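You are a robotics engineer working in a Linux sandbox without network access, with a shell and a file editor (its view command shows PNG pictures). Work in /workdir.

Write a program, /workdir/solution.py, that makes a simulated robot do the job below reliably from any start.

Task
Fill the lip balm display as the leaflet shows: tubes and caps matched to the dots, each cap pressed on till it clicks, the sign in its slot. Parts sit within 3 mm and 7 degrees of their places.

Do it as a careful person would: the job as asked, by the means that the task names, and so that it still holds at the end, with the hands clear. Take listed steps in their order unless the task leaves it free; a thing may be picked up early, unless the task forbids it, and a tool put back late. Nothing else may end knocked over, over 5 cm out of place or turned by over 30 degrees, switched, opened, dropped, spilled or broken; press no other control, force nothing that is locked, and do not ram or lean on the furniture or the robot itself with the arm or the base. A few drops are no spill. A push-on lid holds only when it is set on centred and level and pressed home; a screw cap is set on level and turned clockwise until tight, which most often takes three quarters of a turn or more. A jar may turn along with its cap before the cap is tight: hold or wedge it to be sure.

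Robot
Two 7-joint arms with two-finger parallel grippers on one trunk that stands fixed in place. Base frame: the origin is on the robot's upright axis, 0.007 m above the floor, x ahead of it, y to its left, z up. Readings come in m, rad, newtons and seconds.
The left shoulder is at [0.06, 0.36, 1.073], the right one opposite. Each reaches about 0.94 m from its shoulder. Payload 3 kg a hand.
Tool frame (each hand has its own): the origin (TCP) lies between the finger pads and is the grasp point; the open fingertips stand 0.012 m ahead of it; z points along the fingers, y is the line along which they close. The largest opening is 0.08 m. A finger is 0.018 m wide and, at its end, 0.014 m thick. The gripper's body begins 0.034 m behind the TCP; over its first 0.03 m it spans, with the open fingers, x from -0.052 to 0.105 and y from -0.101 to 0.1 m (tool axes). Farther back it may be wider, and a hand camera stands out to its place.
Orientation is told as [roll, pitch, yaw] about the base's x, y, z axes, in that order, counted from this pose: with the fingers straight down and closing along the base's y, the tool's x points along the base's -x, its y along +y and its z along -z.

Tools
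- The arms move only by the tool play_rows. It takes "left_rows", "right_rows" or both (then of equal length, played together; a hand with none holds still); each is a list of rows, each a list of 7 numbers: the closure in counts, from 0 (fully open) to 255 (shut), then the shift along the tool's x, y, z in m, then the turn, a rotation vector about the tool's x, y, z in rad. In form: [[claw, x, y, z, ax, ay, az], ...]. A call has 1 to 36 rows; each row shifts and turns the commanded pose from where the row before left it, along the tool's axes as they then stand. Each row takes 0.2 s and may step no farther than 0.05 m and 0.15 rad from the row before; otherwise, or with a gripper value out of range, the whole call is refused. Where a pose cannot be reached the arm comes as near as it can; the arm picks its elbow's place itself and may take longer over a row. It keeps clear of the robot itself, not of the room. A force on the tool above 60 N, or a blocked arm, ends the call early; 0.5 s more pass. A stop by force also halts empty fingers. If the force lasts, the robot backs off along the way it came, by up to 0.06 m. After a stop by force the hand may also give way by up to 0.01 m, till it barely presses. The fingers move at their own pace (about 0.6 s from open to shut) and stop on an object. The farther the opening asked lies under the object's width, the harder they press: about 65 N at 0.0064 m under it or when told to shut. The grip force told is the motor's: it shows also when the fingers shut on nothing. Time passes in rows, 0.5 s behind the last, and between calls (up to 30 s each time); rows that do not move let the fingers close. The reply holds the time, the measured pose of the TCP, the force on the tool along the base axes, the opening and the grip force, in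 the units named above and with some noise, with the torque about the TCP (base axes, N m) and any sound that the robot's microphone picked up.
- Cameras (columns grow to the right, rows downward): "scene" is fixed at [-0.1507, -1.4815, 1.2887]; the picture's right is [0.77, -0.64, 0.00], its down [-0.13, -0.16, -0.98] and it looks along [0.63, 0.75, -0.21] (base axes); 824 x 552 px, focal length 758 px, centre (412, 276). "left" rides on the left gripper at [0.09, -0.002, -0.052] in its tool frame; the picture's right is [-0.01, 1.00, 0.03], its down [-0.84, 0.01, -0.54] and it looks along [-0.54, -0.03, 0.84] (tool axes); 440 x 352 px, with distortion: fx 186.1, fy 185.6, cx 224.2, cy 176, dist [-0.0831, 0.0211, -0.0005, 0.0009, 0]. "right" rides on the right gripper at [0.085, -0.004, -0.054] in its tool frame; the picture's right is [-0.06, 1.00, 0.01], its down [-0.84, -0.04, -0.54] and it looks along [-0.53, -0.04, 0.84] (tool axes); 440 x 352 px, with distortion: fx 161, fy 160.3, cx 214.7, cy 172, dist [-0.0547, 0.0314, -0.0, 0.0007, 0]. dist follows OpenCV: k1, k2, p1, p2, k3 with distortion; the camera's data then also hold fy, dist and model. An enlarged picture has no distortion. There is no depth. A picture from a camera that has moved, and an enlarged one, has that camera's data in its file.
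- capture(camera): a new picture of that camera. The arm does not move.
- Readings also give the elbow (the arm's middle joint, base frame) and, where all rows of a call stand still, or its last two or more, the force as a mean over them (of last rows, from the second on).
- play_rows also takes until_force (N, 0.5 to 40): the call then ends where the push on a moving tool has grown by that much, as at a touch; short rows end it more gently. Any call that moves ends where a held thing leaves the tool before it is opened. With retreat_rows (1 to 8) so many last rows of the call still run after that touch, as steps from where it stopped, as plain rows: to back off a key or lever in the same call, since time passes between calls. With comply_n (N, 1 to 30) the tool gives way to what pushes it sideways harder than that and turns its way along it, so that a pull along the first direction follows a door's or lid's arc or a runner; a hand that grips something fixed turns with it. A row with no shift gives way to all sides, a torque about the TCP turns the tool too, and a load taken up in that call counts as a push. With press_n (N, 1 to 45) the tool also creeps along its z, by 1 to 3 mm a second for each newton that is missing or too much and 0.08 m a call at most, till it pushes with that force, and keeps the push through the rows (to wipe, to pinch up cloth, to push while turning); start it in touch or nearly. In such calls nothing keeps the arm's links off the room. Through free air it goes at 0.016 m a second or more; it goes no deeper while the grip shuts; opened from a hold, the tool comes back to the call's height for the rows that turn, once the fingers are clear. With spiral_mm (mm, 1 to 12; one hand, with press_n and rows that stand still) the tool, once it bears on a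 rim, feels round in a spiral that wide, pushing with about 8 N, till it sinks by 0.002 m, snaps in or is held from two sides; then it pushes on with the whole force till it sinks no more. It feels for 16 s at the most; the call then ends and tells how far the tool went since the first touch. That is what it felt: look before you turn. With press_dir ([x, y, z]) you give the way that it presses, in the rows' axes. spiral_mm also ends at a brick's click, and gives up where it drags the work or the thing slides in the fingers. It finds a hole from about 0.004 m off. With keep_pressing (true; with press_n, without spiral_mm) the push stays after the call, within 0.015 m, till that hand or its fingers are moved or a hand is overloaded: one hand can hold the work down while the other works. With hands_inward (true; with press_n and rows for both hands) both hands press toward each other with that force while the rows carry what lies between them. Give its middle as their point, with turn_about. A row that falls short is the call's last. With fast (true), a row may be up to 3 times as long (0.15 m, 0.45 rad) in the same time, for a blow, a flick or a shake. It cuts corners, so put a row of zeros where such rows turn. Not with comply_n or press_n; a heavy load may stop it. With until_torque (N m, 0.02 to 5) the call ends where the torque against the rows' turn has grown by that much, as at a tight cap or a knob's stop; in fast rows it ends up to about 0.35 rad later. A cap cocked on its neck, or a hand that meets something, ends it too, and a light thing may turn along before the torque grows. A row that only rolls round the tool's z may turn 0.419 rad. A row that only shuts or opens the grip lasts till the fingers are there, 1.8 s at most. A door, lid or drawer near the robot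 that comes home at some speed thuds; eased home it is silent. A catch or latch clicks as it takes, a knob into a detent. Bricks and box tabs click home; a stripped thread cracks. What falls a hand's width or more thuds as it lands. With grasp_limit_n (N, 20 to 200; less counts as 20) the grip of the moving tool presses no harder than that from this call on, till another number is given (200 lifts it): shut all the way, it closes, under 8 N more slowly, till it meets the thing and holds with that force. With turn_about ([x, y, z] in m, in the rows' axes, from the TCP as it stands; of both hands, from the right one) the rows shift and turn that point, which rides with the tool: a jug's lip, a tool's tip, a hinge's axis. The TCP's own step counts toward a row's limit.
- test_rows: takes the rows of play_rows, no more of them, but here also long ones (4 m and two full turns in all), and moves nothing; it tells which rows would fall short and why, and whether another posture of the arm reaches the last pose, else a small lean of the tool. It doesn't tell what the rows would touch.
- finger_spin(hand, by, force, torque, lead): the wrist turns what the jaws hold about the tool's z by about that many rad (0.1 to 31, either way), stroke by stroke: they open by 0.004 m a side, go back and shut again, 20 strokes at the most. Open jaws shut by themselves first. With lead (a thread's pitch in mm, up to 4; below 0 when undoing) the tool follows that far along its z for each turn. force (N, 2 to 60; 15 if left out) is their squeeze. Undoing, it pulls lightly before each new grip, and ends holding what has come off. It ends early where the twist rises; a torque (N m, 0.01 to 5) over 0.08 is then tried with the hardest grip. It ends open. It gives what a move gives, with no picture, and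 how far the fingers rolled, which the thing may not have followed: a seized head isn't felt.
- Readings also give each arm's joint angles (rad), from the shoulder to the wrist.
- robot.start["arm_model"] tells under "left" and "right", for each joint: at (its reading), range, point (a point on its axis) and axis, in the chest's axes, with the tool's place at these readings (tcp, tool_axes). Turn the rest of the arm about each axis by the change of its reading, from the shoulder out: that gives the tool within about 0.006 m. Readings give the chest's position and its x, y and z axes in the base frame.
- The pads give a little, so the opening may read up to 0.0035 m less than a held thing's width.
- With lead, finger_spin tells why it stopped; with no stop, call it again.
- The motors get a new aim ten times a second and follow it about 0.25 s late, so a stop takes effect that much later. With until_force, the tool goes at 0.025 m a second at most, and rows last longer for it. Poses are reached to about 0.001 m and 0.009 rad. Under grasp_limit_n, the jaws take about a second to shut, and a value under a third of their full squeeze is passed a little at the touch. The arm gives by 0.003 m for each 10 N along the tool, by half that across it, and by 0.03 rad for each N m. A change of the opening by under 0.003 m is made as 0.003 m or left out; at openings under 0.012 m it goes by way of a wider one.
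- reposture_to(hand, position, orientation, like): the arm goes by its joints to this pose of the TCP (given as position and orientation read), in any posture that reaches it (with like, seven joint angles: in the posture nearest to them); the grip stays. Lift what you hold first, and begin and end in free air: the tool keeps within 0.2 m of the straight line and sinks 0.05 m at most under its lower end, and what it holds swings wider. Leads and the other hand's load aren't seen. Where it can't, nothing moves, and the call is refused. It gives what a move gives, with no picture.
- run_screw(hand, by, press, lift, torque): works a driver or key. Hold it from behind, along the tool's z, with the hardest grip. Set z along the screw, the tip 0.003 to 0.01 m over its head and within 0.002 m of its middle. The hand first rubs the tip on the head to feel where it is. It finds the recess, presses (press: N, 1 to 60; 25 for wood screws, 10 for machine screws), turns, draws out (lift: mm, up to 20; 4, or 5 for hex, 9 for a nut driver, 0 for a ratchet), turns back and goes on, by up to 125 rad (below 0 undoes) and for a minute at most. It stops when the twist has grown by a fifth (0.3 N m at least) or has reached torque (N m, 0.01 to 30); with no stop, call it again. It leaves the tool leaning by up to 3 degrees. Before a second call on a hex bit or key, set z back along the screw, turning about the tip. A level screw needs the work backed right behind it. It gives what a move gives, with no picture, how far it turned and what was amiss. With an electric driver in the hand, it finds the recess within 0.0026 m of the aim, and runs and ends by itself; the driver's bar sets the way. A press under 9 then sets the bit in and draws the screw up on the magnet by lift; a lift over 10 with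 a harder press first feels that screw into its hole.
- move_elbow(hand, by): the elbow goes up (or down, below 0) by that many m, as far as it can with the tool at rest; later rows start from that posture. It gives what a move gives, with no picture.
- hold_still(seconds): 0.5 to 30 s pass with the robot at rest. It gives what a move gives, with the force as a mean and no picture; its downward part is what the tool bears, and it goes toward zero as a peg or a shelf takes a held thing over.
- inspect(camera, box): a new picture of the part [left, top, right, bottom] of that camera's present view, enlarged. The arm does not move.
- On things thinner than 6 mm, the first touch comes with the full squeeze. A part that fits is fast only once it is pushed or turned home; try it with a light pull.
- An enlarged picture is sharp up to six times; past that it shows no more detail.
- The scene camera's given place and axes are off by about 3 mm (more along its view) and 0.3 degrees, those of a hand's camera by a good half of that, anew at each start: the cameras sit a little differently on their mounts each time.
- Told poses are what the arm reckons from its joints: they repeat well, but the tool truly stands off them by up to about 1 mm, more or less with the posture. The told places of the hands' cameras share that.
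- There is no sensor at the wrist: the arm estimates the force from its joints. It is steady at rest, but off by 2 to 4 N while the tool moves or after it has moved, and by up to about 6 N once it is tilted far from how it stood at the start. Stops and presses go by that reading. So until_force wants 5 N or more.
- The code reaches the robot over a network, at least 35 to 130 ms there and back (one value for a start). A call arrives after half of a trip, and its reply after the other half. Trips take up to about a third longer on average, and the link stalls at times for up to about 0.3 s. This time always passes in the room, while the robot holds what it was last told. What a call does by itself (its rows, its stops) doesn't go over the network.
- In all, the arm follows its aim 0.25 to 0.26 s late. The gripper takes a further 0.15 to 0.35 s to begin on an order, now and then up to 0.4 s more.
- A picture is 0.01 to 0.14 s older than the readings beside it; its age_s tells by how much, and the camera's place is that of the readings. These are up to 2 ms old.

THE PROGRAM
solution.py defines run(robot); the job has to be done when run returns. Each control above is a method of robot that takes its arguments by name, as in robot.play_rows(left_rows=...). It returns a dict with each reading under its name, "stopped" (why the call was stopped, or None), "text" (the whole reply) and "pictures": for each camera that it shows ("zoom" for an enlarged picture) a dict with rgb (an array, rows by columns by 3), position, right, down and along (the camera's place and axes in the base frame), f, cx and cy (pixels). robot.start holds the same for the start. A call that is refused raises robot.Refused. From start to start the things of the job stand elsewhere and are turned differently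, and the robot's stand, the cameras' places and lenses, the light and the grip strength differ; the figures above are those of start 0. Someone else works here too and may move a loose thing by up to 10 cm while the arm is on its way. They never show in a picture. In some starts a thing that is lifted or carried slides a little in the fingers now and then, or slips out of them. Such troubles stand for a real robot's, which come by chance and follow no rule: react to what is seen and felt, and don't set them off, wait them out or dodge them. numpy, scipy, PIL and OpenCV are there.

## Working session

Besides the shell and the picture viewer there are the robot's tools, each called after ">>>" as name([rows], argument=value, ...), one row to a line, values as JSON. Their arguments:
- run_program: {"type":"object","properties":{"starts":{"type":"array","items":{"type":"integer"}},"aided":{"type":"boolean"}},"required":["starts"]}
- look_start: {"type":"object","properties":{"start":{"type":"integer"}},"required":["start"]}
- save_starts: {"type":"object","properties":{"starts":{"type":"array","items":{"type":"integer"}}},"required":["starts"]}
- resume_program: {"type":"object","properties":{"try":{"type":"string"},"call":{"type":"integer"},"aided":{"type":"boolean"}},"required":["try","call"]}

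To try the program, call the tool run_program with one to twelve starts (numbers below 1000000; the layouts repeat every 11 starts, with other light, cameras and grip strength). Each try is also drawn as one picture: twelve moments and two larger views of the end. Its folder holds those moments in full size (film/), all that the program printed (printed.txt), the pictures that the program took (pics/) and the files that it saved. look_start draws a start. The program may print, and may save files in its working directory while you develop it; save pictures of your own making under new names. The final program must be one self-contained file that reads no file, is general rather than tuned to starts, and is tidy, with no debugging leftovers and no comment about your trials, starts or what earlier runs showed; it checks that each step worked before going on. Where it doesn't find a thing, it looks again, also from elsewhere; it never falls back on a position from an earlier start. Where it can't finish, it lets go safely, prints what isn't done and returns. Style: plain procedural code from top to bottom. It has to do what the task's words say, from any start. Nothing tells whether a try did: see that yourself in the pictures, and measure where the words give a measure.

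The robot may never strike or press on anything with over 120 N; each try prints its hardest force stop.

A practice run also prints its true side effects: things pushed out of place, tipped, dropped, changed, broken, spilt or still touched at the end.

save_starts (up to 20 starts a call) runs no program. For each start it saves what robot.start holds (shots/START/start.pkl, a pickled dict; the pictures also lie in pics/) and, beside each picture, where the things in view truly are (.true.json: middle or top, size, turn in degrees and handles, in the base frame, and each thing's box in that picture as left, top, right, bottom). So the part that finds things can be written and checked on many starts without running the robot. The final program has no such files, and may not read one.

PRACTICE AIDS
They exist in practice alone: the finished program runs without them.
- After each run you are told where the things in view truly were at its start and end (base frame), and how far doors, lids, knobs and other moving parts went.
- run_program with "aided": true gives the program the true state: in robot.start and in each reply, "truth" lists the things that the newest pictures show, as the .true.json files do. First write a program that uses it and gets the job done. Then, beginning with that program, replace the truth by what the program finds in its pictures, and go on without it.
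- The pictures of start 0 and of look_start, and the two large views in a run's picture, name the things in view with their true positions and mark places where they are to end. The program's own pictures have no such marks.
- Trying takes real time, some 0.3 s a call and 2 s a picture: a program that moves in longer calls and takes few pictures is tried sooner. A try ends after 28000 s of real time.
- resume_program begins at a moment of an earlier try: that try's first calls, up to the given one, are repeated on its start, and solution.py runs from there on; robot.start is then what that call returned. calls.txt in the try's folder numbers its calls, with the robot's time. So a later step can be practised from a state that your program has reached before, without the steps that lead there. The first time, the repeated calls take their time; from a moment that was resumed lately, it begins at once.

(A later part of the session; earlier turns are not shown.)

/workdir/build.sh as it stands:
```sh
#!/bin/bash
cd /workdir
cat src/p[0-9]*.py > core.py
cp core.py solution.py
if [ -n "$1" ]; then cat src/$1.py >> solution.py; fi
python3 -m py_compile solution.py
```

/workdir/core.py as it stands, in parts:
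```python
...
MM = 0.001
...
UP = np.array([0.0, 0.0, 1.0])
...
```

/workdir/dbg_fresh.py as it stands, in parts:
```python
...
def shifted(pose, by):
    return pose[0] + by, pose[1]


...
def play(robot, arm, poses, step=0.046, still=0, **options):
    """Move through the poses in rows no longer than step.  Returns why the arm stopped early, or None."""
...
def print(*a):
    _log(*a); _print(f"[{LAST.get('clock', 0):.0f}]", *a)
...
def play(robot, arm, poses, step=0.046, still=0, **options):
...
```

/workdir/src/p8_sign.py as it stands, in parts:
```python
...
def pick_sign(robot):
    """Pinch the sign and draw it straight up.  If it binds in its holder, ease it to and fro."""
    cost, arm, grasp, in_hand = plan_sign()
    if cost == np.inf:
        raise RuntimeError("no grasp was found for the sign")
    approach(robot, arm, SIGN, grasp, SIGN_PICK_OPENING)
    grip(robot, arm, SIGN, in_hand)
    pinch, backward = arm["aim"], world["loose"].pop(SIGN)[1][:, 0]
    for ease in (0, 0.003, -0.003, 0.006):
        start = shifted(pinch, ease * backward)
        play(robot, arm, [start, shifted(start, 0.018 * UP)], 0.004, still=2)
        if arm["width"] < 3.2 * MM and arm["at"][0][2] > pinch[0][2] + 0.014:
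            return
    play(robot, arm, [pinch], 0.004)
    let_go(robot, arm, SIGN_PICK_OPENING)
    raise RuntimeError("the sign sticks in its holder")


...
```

```bash
cd /workdir && ls runs/057_start111/pics; python3 - <<'EOF'
import cv2,glob,numpy as np
ps=sorted(glob.glob('runs/057_start111/pics/*.png'))
ps=[p for p in ps if 'zoom' in p or 'right' in p][:6]
ims=[cv2.resize(cv2.imread(p),(550,440)) for p in ps]
print(ps)
while len(ims)%3: ims.append(np.zeros_like(ims[0]))
cv2.imwrite('v/stick_057.png',np.vstack([np.hstack(ims[i:i+3]) for i in range(0,len(ims),3)]))
EOF
grep -h "pick_sign" runs/05[034]*/moves.txt | grep -v approach | cut -c1-200 | awk '{print}' | grep -v "grip>" | head -40; grep -h "plan_sign" runs/053*/log.txt | cut -c1-150
```

```text
431_right.json
431_right.png
432_zoom.json
432_zoom.png
435_zoom.json
435_zoom.png
438_zoom.json
438_zoom.png
['runs/057_start111/pics/431_right.png', 'runs/057_start111/pics/432_zoom.png', 'runs/057_start111/pics/435_zoom.png', 'runs/057_start111/pics/438_zoom.png']
[618.1] work_on>pick_sign r at=[ 879.6 -147.   828.1] miss=[ 1.3 -0.3 -1. ] [ 0.2 -0.5  0.1] F=[ 0.  -0.2 -3.2] T=[ 0.19 -0.26 -0.02] w=2.2 g=22.2 q=[ 0.35  1.19 -0.19  0.91  0.24  0.74 -1.67] ["right
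[597.9] work_on>pick_sign r at=[ 842.1 -349.   827.7] miss=[ 1.8 -0.3  0.7] [-0.  -1.6  0.5] F=[ 0.7 -2.1 -0.6] T=[0.2  0.05 0.01] w=2.2 g=20.6 q=[-0.24  0.97  0.31  1.33 -0.13  0.65 -1.49] ["right jo
[655.0] work_on>pick_sign r at=[ 890.4 -160.   828.6] miss=[2.7 0.5 0.2] [-0.5 -0.5  0.5] F=[ 0.8  0.6 -0.3] T=[ 0.04  0.13 -0.07] w=2.3 g=25.6 q=[ 0.09  1.28  0.36  0.76 -0.51  0.84 -1.21] ["right jo
[554.3] work_on>pick_sign r at=[ 877.4 -280.5  832.6] miss=[ 2.  -0.4 -0.1] [-0.  -0.2  0. ] F=[ 1.4 -1.1 -0.2] T=[0.07 0.18 0.03] w=2.5 g=19.2 q=[ 0.    1.07  0.16  1.1  -0.26  0.7  -1.3 ] ["right jo
[632.4] work_on>pick_sign r at=[ 895.6 -274.6  839.9] miss=[0.  0.2 0.1] [-0.1 -0.2  0.2] F=[2.  0.5 1.1] T=[0.06 0.28 0.02] w=2.5 g=17.8 q=[-0.25  1.19  0.54  1.04 -0.18  0.66 -1.62] ["right joints a
[619.6] work_on>pick_sign r at=[ 863.7 -366.3  841.2] miss=[ 2.  -0.8  1. ] [-0.1 -1.7  0.4] F=[-0.9  3.1 -0.2] T=[-0.29  0.12 -0.05] w=2.6 g=19.8 q=[-0.23  1.03  0.3   1.16 -0.11  0.77 -1.54] ["right
[669.2] work_on>pick_sign r at=[ 865.9 -323.4  840.4] miss=[ 0.1  5.9 -5.4] [-0.5 -0.9  0.1] F=[ 1.5  6.8 -8.5] T=[-0.12  0.7  -0.04] w=4.0 g=23.4 q=[-0.22  1.04  0.37  1.18 -0.23  0.73 -1.44] ["right
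[672.1] work_on>pick_sign r at=[ 867.9 -328.8  844.4] miss=[-0.89  0.71 -1.45] [-0.3 -1.2  0.4] F=[-3.4  1.  -2. ] T=[-0.24  0.74 -0.23] w=4.3 g=19.6 q=[-0.23  1.04  0.38  1.17 -0.22  0.74 -1.45] ["ri
[675.1] work_on>pick_sign r at=[ 863.9 -327.2  843.8] miss=[ 1.09  1.89 -1.95] [-0.3 -1.2  0.6] F=[ 0.4  3.8 -5.5] T=[-0.21  0.57  0.19] w=3.4 g=20.6 q=[-0.24  1.03  0.38  1.2  -0.22  0.73 -1.45] ["ri
[678.0] work_on>pick_sign r at=[ 871.8 -332.8  850.6] miss=[ 0.01 -3.09  4.7 ] [-0.2 -1.7  0.4] F=[ 2.5 -0.5  1.2] T=[-0.23  0.5  -0.48] w=2.3 g=6.0 q=[-0.24  1.04  0.38  1.15 -0.22  0.74 -1.46] ["rig
[652.5] work_on>pick_sign r at=[ 863.5 -367.4  842.6] miss=[-0.53 -0.48  0.61] [-0.3 -0.1 -0.5] F=[-0.7 -1.2 -0.3] T=[ 0.1  -0.1  -0.05] w=2.4 g=17.5 q=[-0.25  1.03  0.32  1.18 -0.15  0.75 -1.5 ] ["ri
[638.8] work_on>pick_sign r at=[ 872.5 -124.9  829.1] miss=[0.8 0.3 0.6] [-0.2 -0.   0.6] F=[ 0.3 -0.9 -4.7] T=[ 0.06 -0.1  -0.17] w=2.2 g=22.1 q=[ 0.31  1.2  -0.1   0.88  0.37  0.78 -1.81] ["right jo
[673.2] work_on>pick_sign r at=[ 871.8 -124.2  827.5] miss=[ 0.6 -0.1  0.3] [-0.   0.1  0.3] F=[-1.8  0.  -1.1] T=[ 0.03 -0.2  -0.2 ] w=2.2 g=20.9 q=[ 0.19  1.19  0.14  0.9   0.09  0.75 -1.7 ] ["right
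[633.0] work_on>pick_sign r at=[ 865.1 -266.1  839.9] miss=[ 0.1   0.   -0.44] [ 0.1 -0.1  0.3] F=[ 0.4 -0.3  0.3] T=[ 0.    0.09 -0.02] w=2.3 g=26.0 q=[-0.1   1.08  0.23  1.08  0.45  0.84 -1.91] ["ri
[666.9] work_on>pick_sign r at=[ 884.9 -159.2  829.1] miss=[1.3 0.5 0.2] [ 0.1 -2.3 -0.1] F=[ 1.7 -0.8 -0.1] T=[ 0.1   0.12 -0.03] w=2.4 g=20.2 q=[ 0.14  1.22  0.21  0.85 -0.33  0.78 -1.24] ["right jo
[581.2] work_on>pick_sign r at=[ 873.4 -280.3  833.7] miss=[0.5 0.5 0. ] [ 0.1 -1.5 -1. ] F=[-0.9 -1.5 -1.6] T=[ 0.17 -0.03  0.03] w=2.2 g=18.9 q=[-0.09  1.05  0.26  1.17 -0.15  0.65 -1.4 ] ["right jo
[586.6] work_on>pick_sign r at=[ 907.6 -213.3  826.9] miss=[ 0.4  -0.3  -0.17] [0.1 0.1 0.3] F=[1.  1.  0.4] T=[-0.11  0.23 -0.09] w=2.3 g=20.7 q=[ 0.09  1.28  0.2   0.75 -0.29  0.78 -1.34] ["right jo
[637.6] work_on>pick_sign r at=[ 830.  -332.   845.2] miss=[0.4 0.1 0.3] [-0.2 -0.   0.5] F=[ 1.5 -1.6 -2.3] T=[0.06 0.24 0.11] w=1.9 g=19.5 q=[-0.13  0.94  0.19  1.26  0.    0.86 -1.44] ["right joint
[546.4] work_on>pick_sign r at=[ 896.7 -276.7  840.5] miss=[-0.9  -0.5  -0.14] [-0.3  0.4  0.1] F=[0.2 0.5 0.5] T=[-0.27  0.1  -0.09] w=2.4 g=23.6 q=[-0.17  1.17  0.41  1.    0.    0.7  -1.73] ["right
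[538.4] work_on>pick_sign r at=[ 828.2 -313.4  833.1] miss=[ 0.3 -0.5 -0.4] [0.5 0.2 0.1] F=[-2.  -2.1 -0.3] T=[ 0.16 -0.17 -0.1 ] w=2.4 g=23.6 q=[-0.16  0.99  0.28  1.2  -0.06  0.92 -1.45] ["right jo
[619.7] work_on>pick_sign r at=[ 841.9 -347.8  826.9] miss=[-0.2  0.3 -0.6] [-0.3 -0.7  0.7] F=[-4.4  1.5  0.1] T=[-0.06  0.45  0.13] w=3.0 g=20.5 q=[-0.23  0.97  0.3   1.31 -0.13  0.68 -1.47] ["right
[653] plan_sign #118 cost=9.4 right p=[ 865.17 -329.48  828.42] spin=87 tilt=17 stretch=0.672 [-34.64   0.    78.45] slot=(np.float64(1.70900976445863
[635] plan_sign #108 cost=7.5 right p=[ 863.55 -366.98  823.78] spin=86 tilt=16 stretch=0.677 [-36.45   0.    82.37] slot=(np.float64(2.31572121611711
[617] plan_sign #126 cost=17.7 right p=[ 870.4  -125.84  811.23] spin=106 tilt=20 stretch=0.703 [-11.18   0.    72.82] slot=(inf, 0.0)
[649] plan_sign #134 cost=18.1 right p=[ 872.12 -124.43  809.74] spin=107 tilt=21 stretch=0.705 [-11.17   0.    72.74] slot=(inf, 0.0)
[617] plan_sign #94 cost=7.1 right p=[ 862.41 -267.05  821.3 ] spin=93 tilt=32 stretch=0.683 [-6.83  0.   85.1 ] slot=(np.float64(0.44389761083554063)
[649] plan_sign #108 cost=21.1 right p=[ 886.11 -159.47  810.75] spin=93 tilt=18 stretch=0.709 [-48.13   0.    72.71] slot=(inf, 0.0)
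[565] plan_sign #104 cost=14.5 right p=[ 873.86 -280.82  815.44] spin=89 tilt=19 stretch=0.679 [-35.93   0.    81.24] slot=(np.float64(12.855128735866
[572] plan_sign #94 cost=21.4 right p=[ 904.87 -213.29  808.63] spin=93 tilt=20 stretch=0.711 [-46.16   0.    69.86] slot=(inf, 0.0)
[622] plan_sign #118 cost=1.5 right p=[ 829.48 -332.04  826.52] spin=81 tilt=11 stretch=0.664 [-35.25   0.    79.77] slot=(np.float64(0.18646692698756
[531] plan_sign #90 cost=17.3 right p=[ 896.82 -275.91  822.85] spin=95 tilt=28 stretch=0.695 [-22.16   0.    87.39] slot=(np.float64(2.21818365580701
[524] plan_sign #90 cost=0.9 right p=[ 825.94 -312.88  814.97] spin=85 tilt=10 stretch=0.670 [-11.78   0.    76.58] slot=(np.float64(0.283754214269321
```

View /workdir/v/stick_057.png

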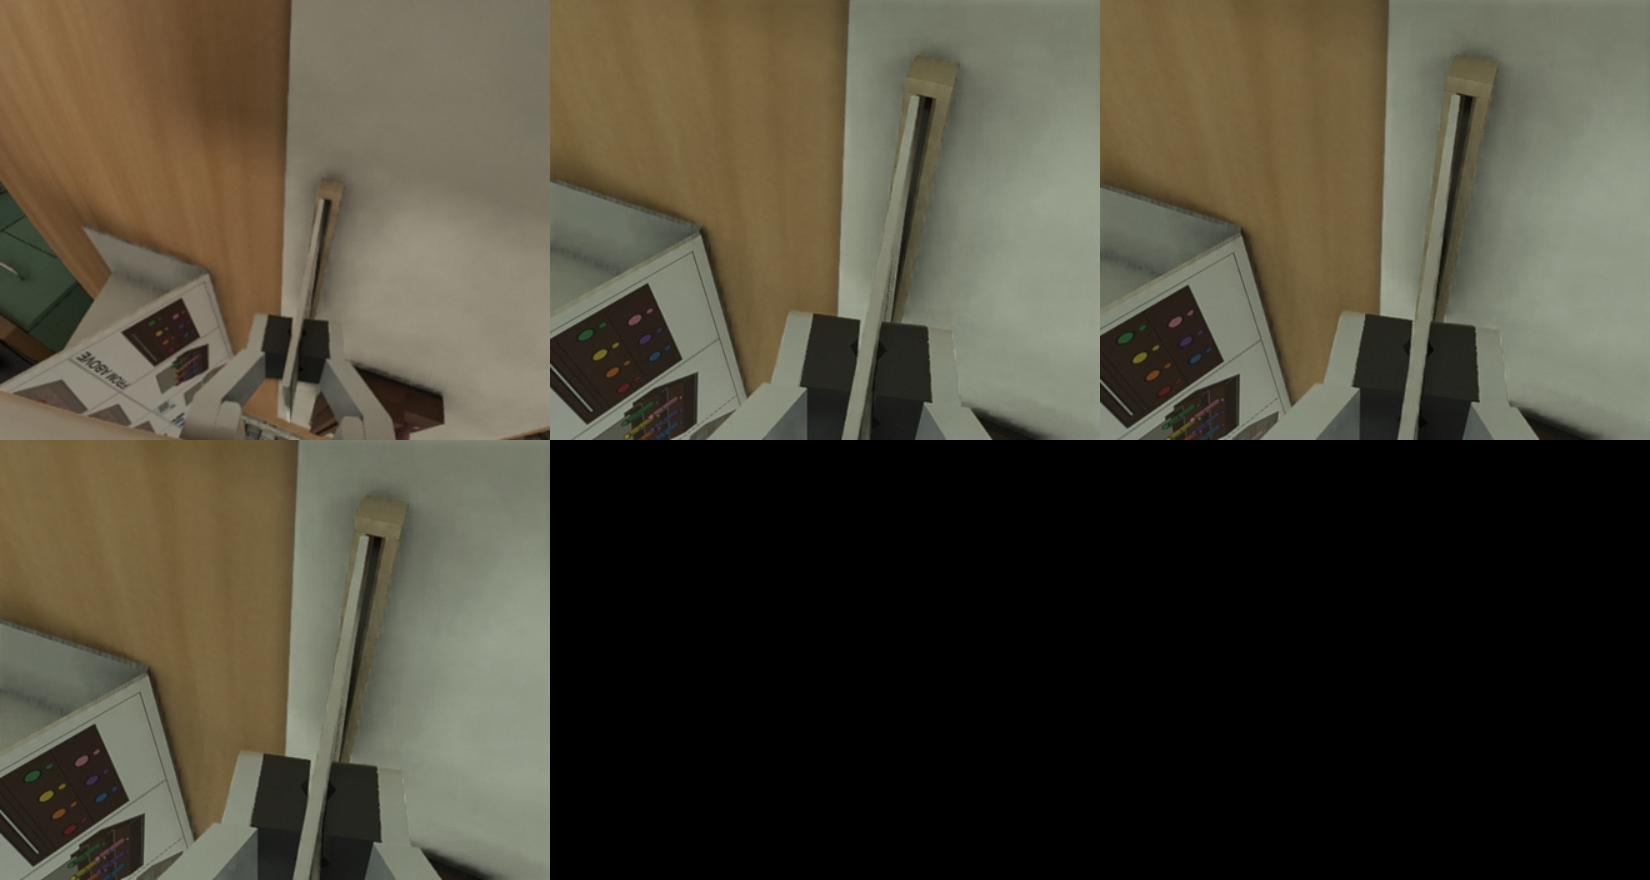

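```bash
cd /workdir && cat > solution.py <<'EOF'
import numpy as np
from scipy.spatial.transform import Rotation
def show(robot, tag, r):
    t = robot.capture(camera='right')['truth']
    t = t['things'] if isinstance(t, dict) else t
    print(tag, r['right_position'], 'F', r['right_ft_force'], 'T', r['right_ft_torque'], 'w', r['right_width'], 'g', r['right_gripper_force'], [{k: v for k, v in x.items() if k in ('centre', 'tilt', 'size', 'yaw')} for x in t if 'sign' in x['name'] or 'stand' in x['name']])
def run(robot):
    R = Rotation.from_euler('xyz', robot.start['right_orientation']).as_matrix() @ np.diag([-1., 1, -1])
    show(robot, 'start', robot.start)
    for i in range(5):
        d = np.array([-0.003, 0, 0.002]) @ R
        show(robot, i, robot.play_rows(right_rows=[[255, *d.tolist(), 0, 0, 0]] + [[255,0,0,0,0,0,0]]*2))
EOF
```

```text
(no output)
```

>>> resume_program(try="056_start111", call=383, aided=true)

```text
start 111: the program ran to its end; ended at 586 s after 11 calls; force stops 0; side effects: wj balm header is still touched; picture: runs/058_start111/film.png
truly, at the start (base frame, m): lip balm display stand middle [0.787, -0.039, 0.786], turned -98.0 degrees; open lip balm tube middle [0.794, 0.172, 0.789], turned 98.0 degrees; open lip balm tube middle [0.839, 0.158, 0.789], turned -33.0 degrees; open lip balm tube middle [0.757, 0.129, 0.789], turned 79.0 degrees; open lip balm tube middle [0.818, 0.133, 0.789], turned 124.0 degrees; open lip balm tube middle [0.829, 0.277, 0.789], turned -45.0 degrees; open lip balm tube middle [0.846, 0.187, 0.789], turned 54.0 degrees; open lip balm tube middle [0.782, 0.236, 0.789], turned -155.0 degrees; header sign middle [0.872, -0.28, 0.8], turned 86.0 degrees; lip balm cap middle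 [0.733, -0.292, 0.768], turned -12.0 degrees; lip balm cap middle [0.793, -0.263, 0.768], turned 147.0 degrees; lip balm cap middle [0.815, -0.284, 0.768], turned -39.0 degrees; lip balm cap middle [0.801, -0.331, 0.768], turned -44.0 degrees; lip balm cap middle [0.812, -0.215, 0.768], turned 47.0 degrees; lip balm cap middle [0.741, -0.205, 0.768], turned -52.0 degrees; lip balm cap middle [0.751, -0.338, 0.768], turned 105.0 degrees
truly, at the end (base frame, m): lip balm display stand middle [0.788, -0.039, 0.786], turned -98.0 degrees; open lip balm tube middle [0.806, 0.022, 0.814], turned 128.0 degrees; open lip balm tube middle [0.801, -0.019, 0.814], turned -143.0 degrees; open lip balm tube middle [0.795, -0.06, 0.814], turned 99.0 degrees; open lip balm tube middle [0.789, -0.101, 0.814], turned 94.0 degrees; open lip balm tube middle [0.762, 0.007, 0.8], turned -5.0 degrees; open lip balm tube middle [0.756, -0.034, 0.8], turned 134.0 degrees; open lip balm tube middle [0.75, -0.075, 0.8], turned 126.0 degrees; header sign middle [0.861, -0.282, 0.824], turned 85.0 degrees; lip balm cap middle [0.806, 0.022, 0.84], turned -32.0 degrees; lip balm cap middle [0.801, -0.019, 0.84], turned -142.0 degrees; lip balm cap middle [0.795, -0.06, 0.84], turned 51.0 degrees; lip balm cap middle [0.789, -0.101, 0.84], turned -24.0 degrees; lip balm cap middle [0.762, 0.007, 0.826], turned 77.0 degrees; lip balm cap middle [0.756, -0.034, 0.826], turned -83.0 degrees; lip balm cap middle [0.75, -0.075, 0.826], turned 86.0 degrees
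start [0.864, -0.328, 0.846] F [-4.7, 2.0, -1.5] T [-0.2, 0.44, 0.32] w 0.0038 g 22.1 [{'centre': [0.788, -0.039, 0.786], 'size': [0.17, 0.113, 0.056], 'yaw': -98.0, 'tilt': 0}, {'centre': [0.869, -0.282, 0.813], 'size': [0.132, 0.002, 0.083], 'yaw': 87.0, 'tilt': 8}]
0 [0.8617, -0.3285, 0.8488] F [-0.8, -0.5, -0.6] T [-0.04, 0.54, 0.4] w 0.0032 g 18.7 [{'centre': [0.788, -0.039, 0.786], 'size': [0.17, 0.113, 0.056], 'yaw': -98.0, 'tilt': 0}, {'centre': [0.868, -0.282, 0.815], 'size': [0.132, 0.002, 0.083], 'yaw': 88.0, 'tilt': 12}]
1 [0.8593, -0.3282, 0.8511] F [1.2, 0.2, -0.4] T [-0.05, 0.0, 0.04] w 0.0024 g 20.0 [{'centre': [0.788, -0.039, 0.786], 'size': [0.17, 0.113, 0.056], 'yaw': -98.0, 'tilt': 0}, {'centre': [0.869, -0.282, 0.819], 'size': [0.132, 0.002, 0.083], 'yaw': 85.0, 'tilt': 15}]
2 [0.8571, -0.3283, 0.8529] F [-0.3, 0.9, -1.3] T [-0.13, -0.16, -0.03] w 0.0024 g 19.5 [{'centre': [0.788, -0.039, 0.786], 'size': [0.17, 0.113, 0.056], 'yaw': -98.0, 'tilt': 0}, {'centre': [0.867, -0.282, 0.821], 'size': [0.132, 0.002, 0.083], 'yaw': 85.0, 'tilt': 15}]
3 [0.8532, -0.328, 0.8546] F [1.3, -0.3, 0.1] T [0.05, 0.02, 0.01] w 0.0024 g 19.7 [{'centre': [0.788, -0.039, 0.786], 'size': [0.17, 0.113, 0.056], 'yaw': -98.0, 'tilt': 0}, {'centre': [0.864, -0.282, 0.822], 'size': [0.132, 0.002, 0.083], 'yaw': 85.0, 'tilt': 15}]
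4 [0.8504, -0.3279, 0.8566] F [0.4, 1.4, 0.6] T [-0.12, 0.02, 0.0] w 0.0024 g 19.5 [{'centre': [0.788, -0.039, 0.786], 'size': [0.17, 0.113, 0.056], 'yaw': -98.0, 'tilt': 0}, {'centre': [0.861, -0.282, 0.824], 'size': [0.132, 0.002, 0.083], 'yaw': 85.0, 'tilt': 15}]
```

>>> resume_program(try="056_start111", call=418, aided=true)

```text
start 111: the program ran to its end; ended at 652 s after 11 calls; force stops 0; side effects: wj balm header is still touched; picture: runs/059_start111/film.png
truly, at the start (base frame, m): lip balm display stand middle [0.787, -0.039, 0.786], turned -98.0 degrees; open lip balm tube middle [0.794, 0.172, 0.789], turned 98.0 degrees; open lip balm tube middle [0.839, 0.158, 0.789], turned -33.0 degrees; open lip balm tube middle [0.757, 0.129, 0.789], turned 79.0 degrees; open lip balm tube middle [0.818, 0.133, 0.789], turned 124.0 degrees; open lip balm tube middle [0.829, 0.277, 0.789], turned -45.0 degrees; open lip balm tube middle [0.846, 0.187, 0.789], turned 54.0 degrees; open lip balm tube middle [0.782, 0.236, 0.789], turned -155.0 degrees; header sign middle [0.872, -0.28, 0.8], turned 86.0 degrees; lip balm cap middle [0.733, -0.292, 0.768], turned -12.0 degrees; lip balm cap middle [0.793, -0.263, 0.768], turned 147.0 degrees; lip balm cap middle [0.815, -0.284, 0.768], turned -39.0 degrees; lip balm cap middle [0.801, -0.331, 0.768], turned -44.0 degrees; lip balm cap middle [0.812, -0.215, 0.768], turned 47.0 degrees; lip balm cap middle [0.741, -0.205, 0.768], turned -52.0 degrees; lip balm cap middle [0.751, -0.338, 0.768], turned 105.0 degrees
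truly, at the end (base frame, m): lip balm display stand middle [0.789, -0.039, 0.786], turned -98.0 degrees; open lip balm tube middle [0.808, 0.022, 0.814], turned 128.0 degrees; open lip balm tube middle [0.802, -0.019, 0.814], turned -143.0 degrees; open lip balm tube middle [0.796, -0.061, 0.814], turned 99.0 degrees; open lip balm tube middle [0.791, -0.102, 0.814], turned 94.0 degrees; open lip balm tube middle [0.764, 0.007, 0.8], turned -4.0 degrees; open lip balm tube middle [0.758, -0.035, 0.8], turned 135.0 degrees; open lip balm tube middle [0.752, -0.076, 0.8], turned 126.0 degrees; header sign middle [0.861, -0.284, 0.829], turned 87.0 degrees; lip balm cap middle [0.808, 0.022, 0.84], turned -32.0 degrees; lip balm cap middle [0.802, -0.019, 0.84], turned -142.0 degrees; lip balm cap middle [0.796, -0.061, 0.84], turned 51.0 degrees; lip balm cap middle [0.791, -0.102, 0.84], turned -24.0 degrees; lip balm cap middle [0.764, 0.007, 0.826], turned 77.0 degrees; lip balm cap middle [0.758, -0.035, 0.826], turned -82.0 degrees; lip balm cap middle [0.752, -0.075, 0.826], turned 86.0 degrees
start [0.8647, -0.3243, 0.8514] F [-3.0, 7.5, -5.4] T [-0.1, 0.6, -0.31] w 0.0035 g 21.1 [{'centre': [0.789, -0.039, 0.786], 'size': [0.17, 0.113, 0.056], 'yaw': -98.0, 'tilt': 0}, {'centre': [0.87, -0.28, 0.815], 'size': [0.132, 0.002, 0.083], 'yaw': 87.0, 'tilt': 13}]
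0 [0.8624, -0.3249, 0.8534] F [-3.6, 5.0, -4.1] T [-0.07, 0.35, -0.22] w 0.003 g 18.3 [{'centre': [0.789, -0.039, 0.786], 'size': [0.17, 0.113, 0.056], 'yaw': -98.0, 'tilt': 0}, {'centre': [0.869, -0.281, 0.817], 'size': [0.132, 0.002, 0.083], 'yaw': 87.0, 'tilt': 15}]
1 [0.8613, -0.3283, 0.8613] F [1.0, 0.5, -0.2] T [0.11, 0.04, 0.03] w 0.0024 g 18.5 [{'centre': [0.789, -0.039, 0.786], 'size': [0.17, 0.113, 0.056], 'yaw': -98.0, 'tilt': 0}, {'centre': [0.869, -0.285, 0.825], 'size': [0.132, 0.002, 0.083], 'yaw': 87.0, 'tilt': 18}]
2 [0.8579, -0.3283, 0.8618] F [0.6, 0.2, -0.8] T [0.1, 0.02, -0.04] w 0.0024 g 18.3 [{'centre': [0.789, -0.039, 0.786], 'size': [0.17, 0.113, 0.056], 'yaw': -98.0, 'tilt': 0}, {'centre': [0.866, -0.284, 0.825], 'size': [0.132, 0.002, 0.083], 'yaw': 87.0, 'tilt': 18}]
3 [0.8549, -0.3283, 0.864] F [-0.4, 1.5, 1.7] T [-0.16, -0.1, -0.11] w 0.0024 g 17.9 [{'centre': [0.789, -0.039, 0.786], 'size': [0.17, 0.113, 0.056], 'yaw': -98.0, 'tilt': 0}, {'centre': [0.863, -0.284, 0.827], 'size': [0.132, 0.002, 0.083], 'yaw': 87.0, 'tilt': 18}]
4 [0.8521, -0.3284, 0.8659] F [0.4, 0.0, -0.2] T [0.03, -0.13, -0.12] w 0.0024 g 18.2 [{'centre': [0.789, -0.039, 0.786], 'size': [0.17, 0.113, 0.056], 'yaw': -98.0, 'tilt': 0}, {'centre': [0.861, -0.284, 0.829], 'size': [0.132, 0.002, 0.083], 'yaw': 87.0, 'tilt': 18}]
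```

```bash
cd /workdir && cp -r src src_bak12 && cat rep.py && python3 - <<'EOF'
p='src/p8_sign.py'
s=open(p).read()
a='''    for ease in (0, 0.003, -0.003, 0.006):
        start = shifted(pinch, ease * backward)
        play(robot, arm, [start, shifted(start, 0.018 * UP)], 0.004, still=2)
        if arm["width"] < 3.2 * MM and arm["at"][0][2] > pinch[0][2] + 0.014:
            return
'''
b='''    # A leaning pinch presses the sign's foot against the holder's wall, till the hand moves the way that it leans.
    leaning = -np.sign(pinch[1][:, 2] @ backward) * backward
    for ease in (0, 0.003, -0.003, 0.006):
        start = shifted(pinch, ease * backward)
        for path in ([start, shifted(start, 0.018 * UP)], [shifted(start, 0.023 * UP + 0.008 * leaning)]):
            play(robot, arm, path, 0.004, still=2)
            if arm["width"] < 3.2 * MM and arm["at"][0][2] > path[-1][0][2] - 0.004:
                return
'''
assert s.count(a)==1
open(p,'w').write(s.replace(a,b))
EOF
./build.sh debug && cat src/fresh.txt >> solution.py && python3 -m py_compile solution.py; grep -l "669.2\] work_on>pick_sign" runs/053*/moves.txt; awk '$2>645 && $2<670' runs/053_start100/calls.txt | tr '\n' ';'
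```

```text
import glob
def rep(a,b):
    fs=[g for g in glob.glob('src/p[0-9]*.py') if a in open(g).read()]
    assert len(fs)==1,(a,fs)
    s=open(fs[0]).read(); assert s.count(a)==1,a
    open(fs[0],'w').write(s.replace(a,b))
runs/053_start100/moves.txt
415 647.1 s play_rows;416 648.5 s play_rows;417 649.7 s play_rows;418 650.8 s play_rows;419 652.8 s play_rows;420 656.2 s play_rows;421 657.3 s play_rows;422 657.4 s inspect;423 659.1 s play_rows;424 659.2 s inspect;425 660.1 s play_rows;426 662.1 s play_rows;427 663.6 s play_rows;428 664.8 s play_rows;429 665.9 s play_rows;430 667.1 s play_rows;431 669.2 s play_rows;
```

>>> resume_program(try="056_start111", call=371, aided=true)

```text
start 111: the program ran to its end; ended at 644 s after 60 calls; force stops 0; side effects: none; picture: runs/060_start111/film.png
truly, at the start (base frame, m): lip balm display stand middle [0.787, -0.039, 0.786], turned -98.0 degrees; open lip balm tube middle [0.794, 0.172, 0.789], turned 98.0 degrees; open lip balm tube middle [0.839, 0.158, 0.789], turned -33.0 degrees; open lip balm tube middle [0.757, 0.129, 0.789], turned 79.0 degrees; open lip balm tube middle [0.818, 0.133, 0.789], turned 124.0 degrees; open lip balm tube middle [0.829, 0.277, 0.789], turned -45.0 degrees; open lip balm tube middle [0.846, 0.187, 0.789], turned 54.0 degrees; open lip balm tube middle [0.782, 0.236, 0.789], turned -155.0 degrees; header sign middle [0.872, -0.28, 0.8], turned 86.0 degrees; lip balm cap middle [0.733, -0.292, 0.768], turned -12.0 degrees; lip balm cap middle [0.793, -0.263, 0.768], turned 147.0 degrees; lip balm cap middle [0.815, -0.284, 0.768], turned -39.0 degrees; lip balm cap middle [0.801, -0.331, 0.768], turned -44.0 degrees; lip balm cap middle [0.812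, -0.215, 0.768], turned 47.0 degrees; lip balm cap middle [0.741, -0.205, 0.768], turned -52.0 degrees; lip balm cap middle [0.751, -0.338, 0.768], turned 105.0 degrees
truly, at the end (base frame, m): lip balm display stand middle [0.788, -0.039, 0.786], turned -98.0 degrees; open lip balm tube middle [0.806, 0.022, 0.814], turned 128.0 degrees; open lip balm tube middle [0.8, -0.019, 0.814], turned -143.0 degrees; open lip balm tube middle [0.795, -0.06, 0.814], turned 99.0 degrees; open lip balm tube middle [0.788, -0.101, 0.814], turned 94.0 degrees; open lip balm tube middle [0.762, 0.007, 0.8], turned -5.0 degrees; open lip balm tube middle [0.756, -0.034, 0.8], turned 134.0 degrees; open lip balm tube middle [0.751, -0.075, 0.8], turned 126.0 degrees; header sign middle [0.833, -0.046, 0.839], turned 82.0 degrees; lip balm cap middle [0.806, 0.022, 0.84], turned -32.0 degrees; lip balm cap middle [0.8, -0.019, 0.84], turned -143.0 degrees; lip balm cap middle [0.795, -0.06, 0.84], turned 51.0 degrees; lip balm cap middle [0.788, -0.101, 0.84], turned -24.0 degrees; lip balm cap middle [0.762, 0.007, 0.826], turned 77.0 degrees; lip balm cap middle [0.756, -0.034, 0.826], turned -83.0 degrees; lip balm cap middle [0.751, -0.075, 0.826], turned 85.0 degrees
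[644] The display is filled.
```

```bash
cd /workdir && grep -h "work_on>pick_sign " runs/060_start111/moves.txt | cut -c1-170; ./build.sh debug && printf '\nLEAFLET_STEPS[:] = [[SIGN]]\n' >> solution.py && python3 -m py_compile solution.py
```

```text
[612.6] work_on>pick_sign r at=[ 865.1 -328.   847.2] miss=[ 1.5  0.4 -0.2] [-0.2 -1.7  0.3] F=[0.6 2.1 0.8] T=[-0.1   0.13 -0.11] w=2.4 g=19.4 q=[-0.16  1.01  0.27  1.19
```

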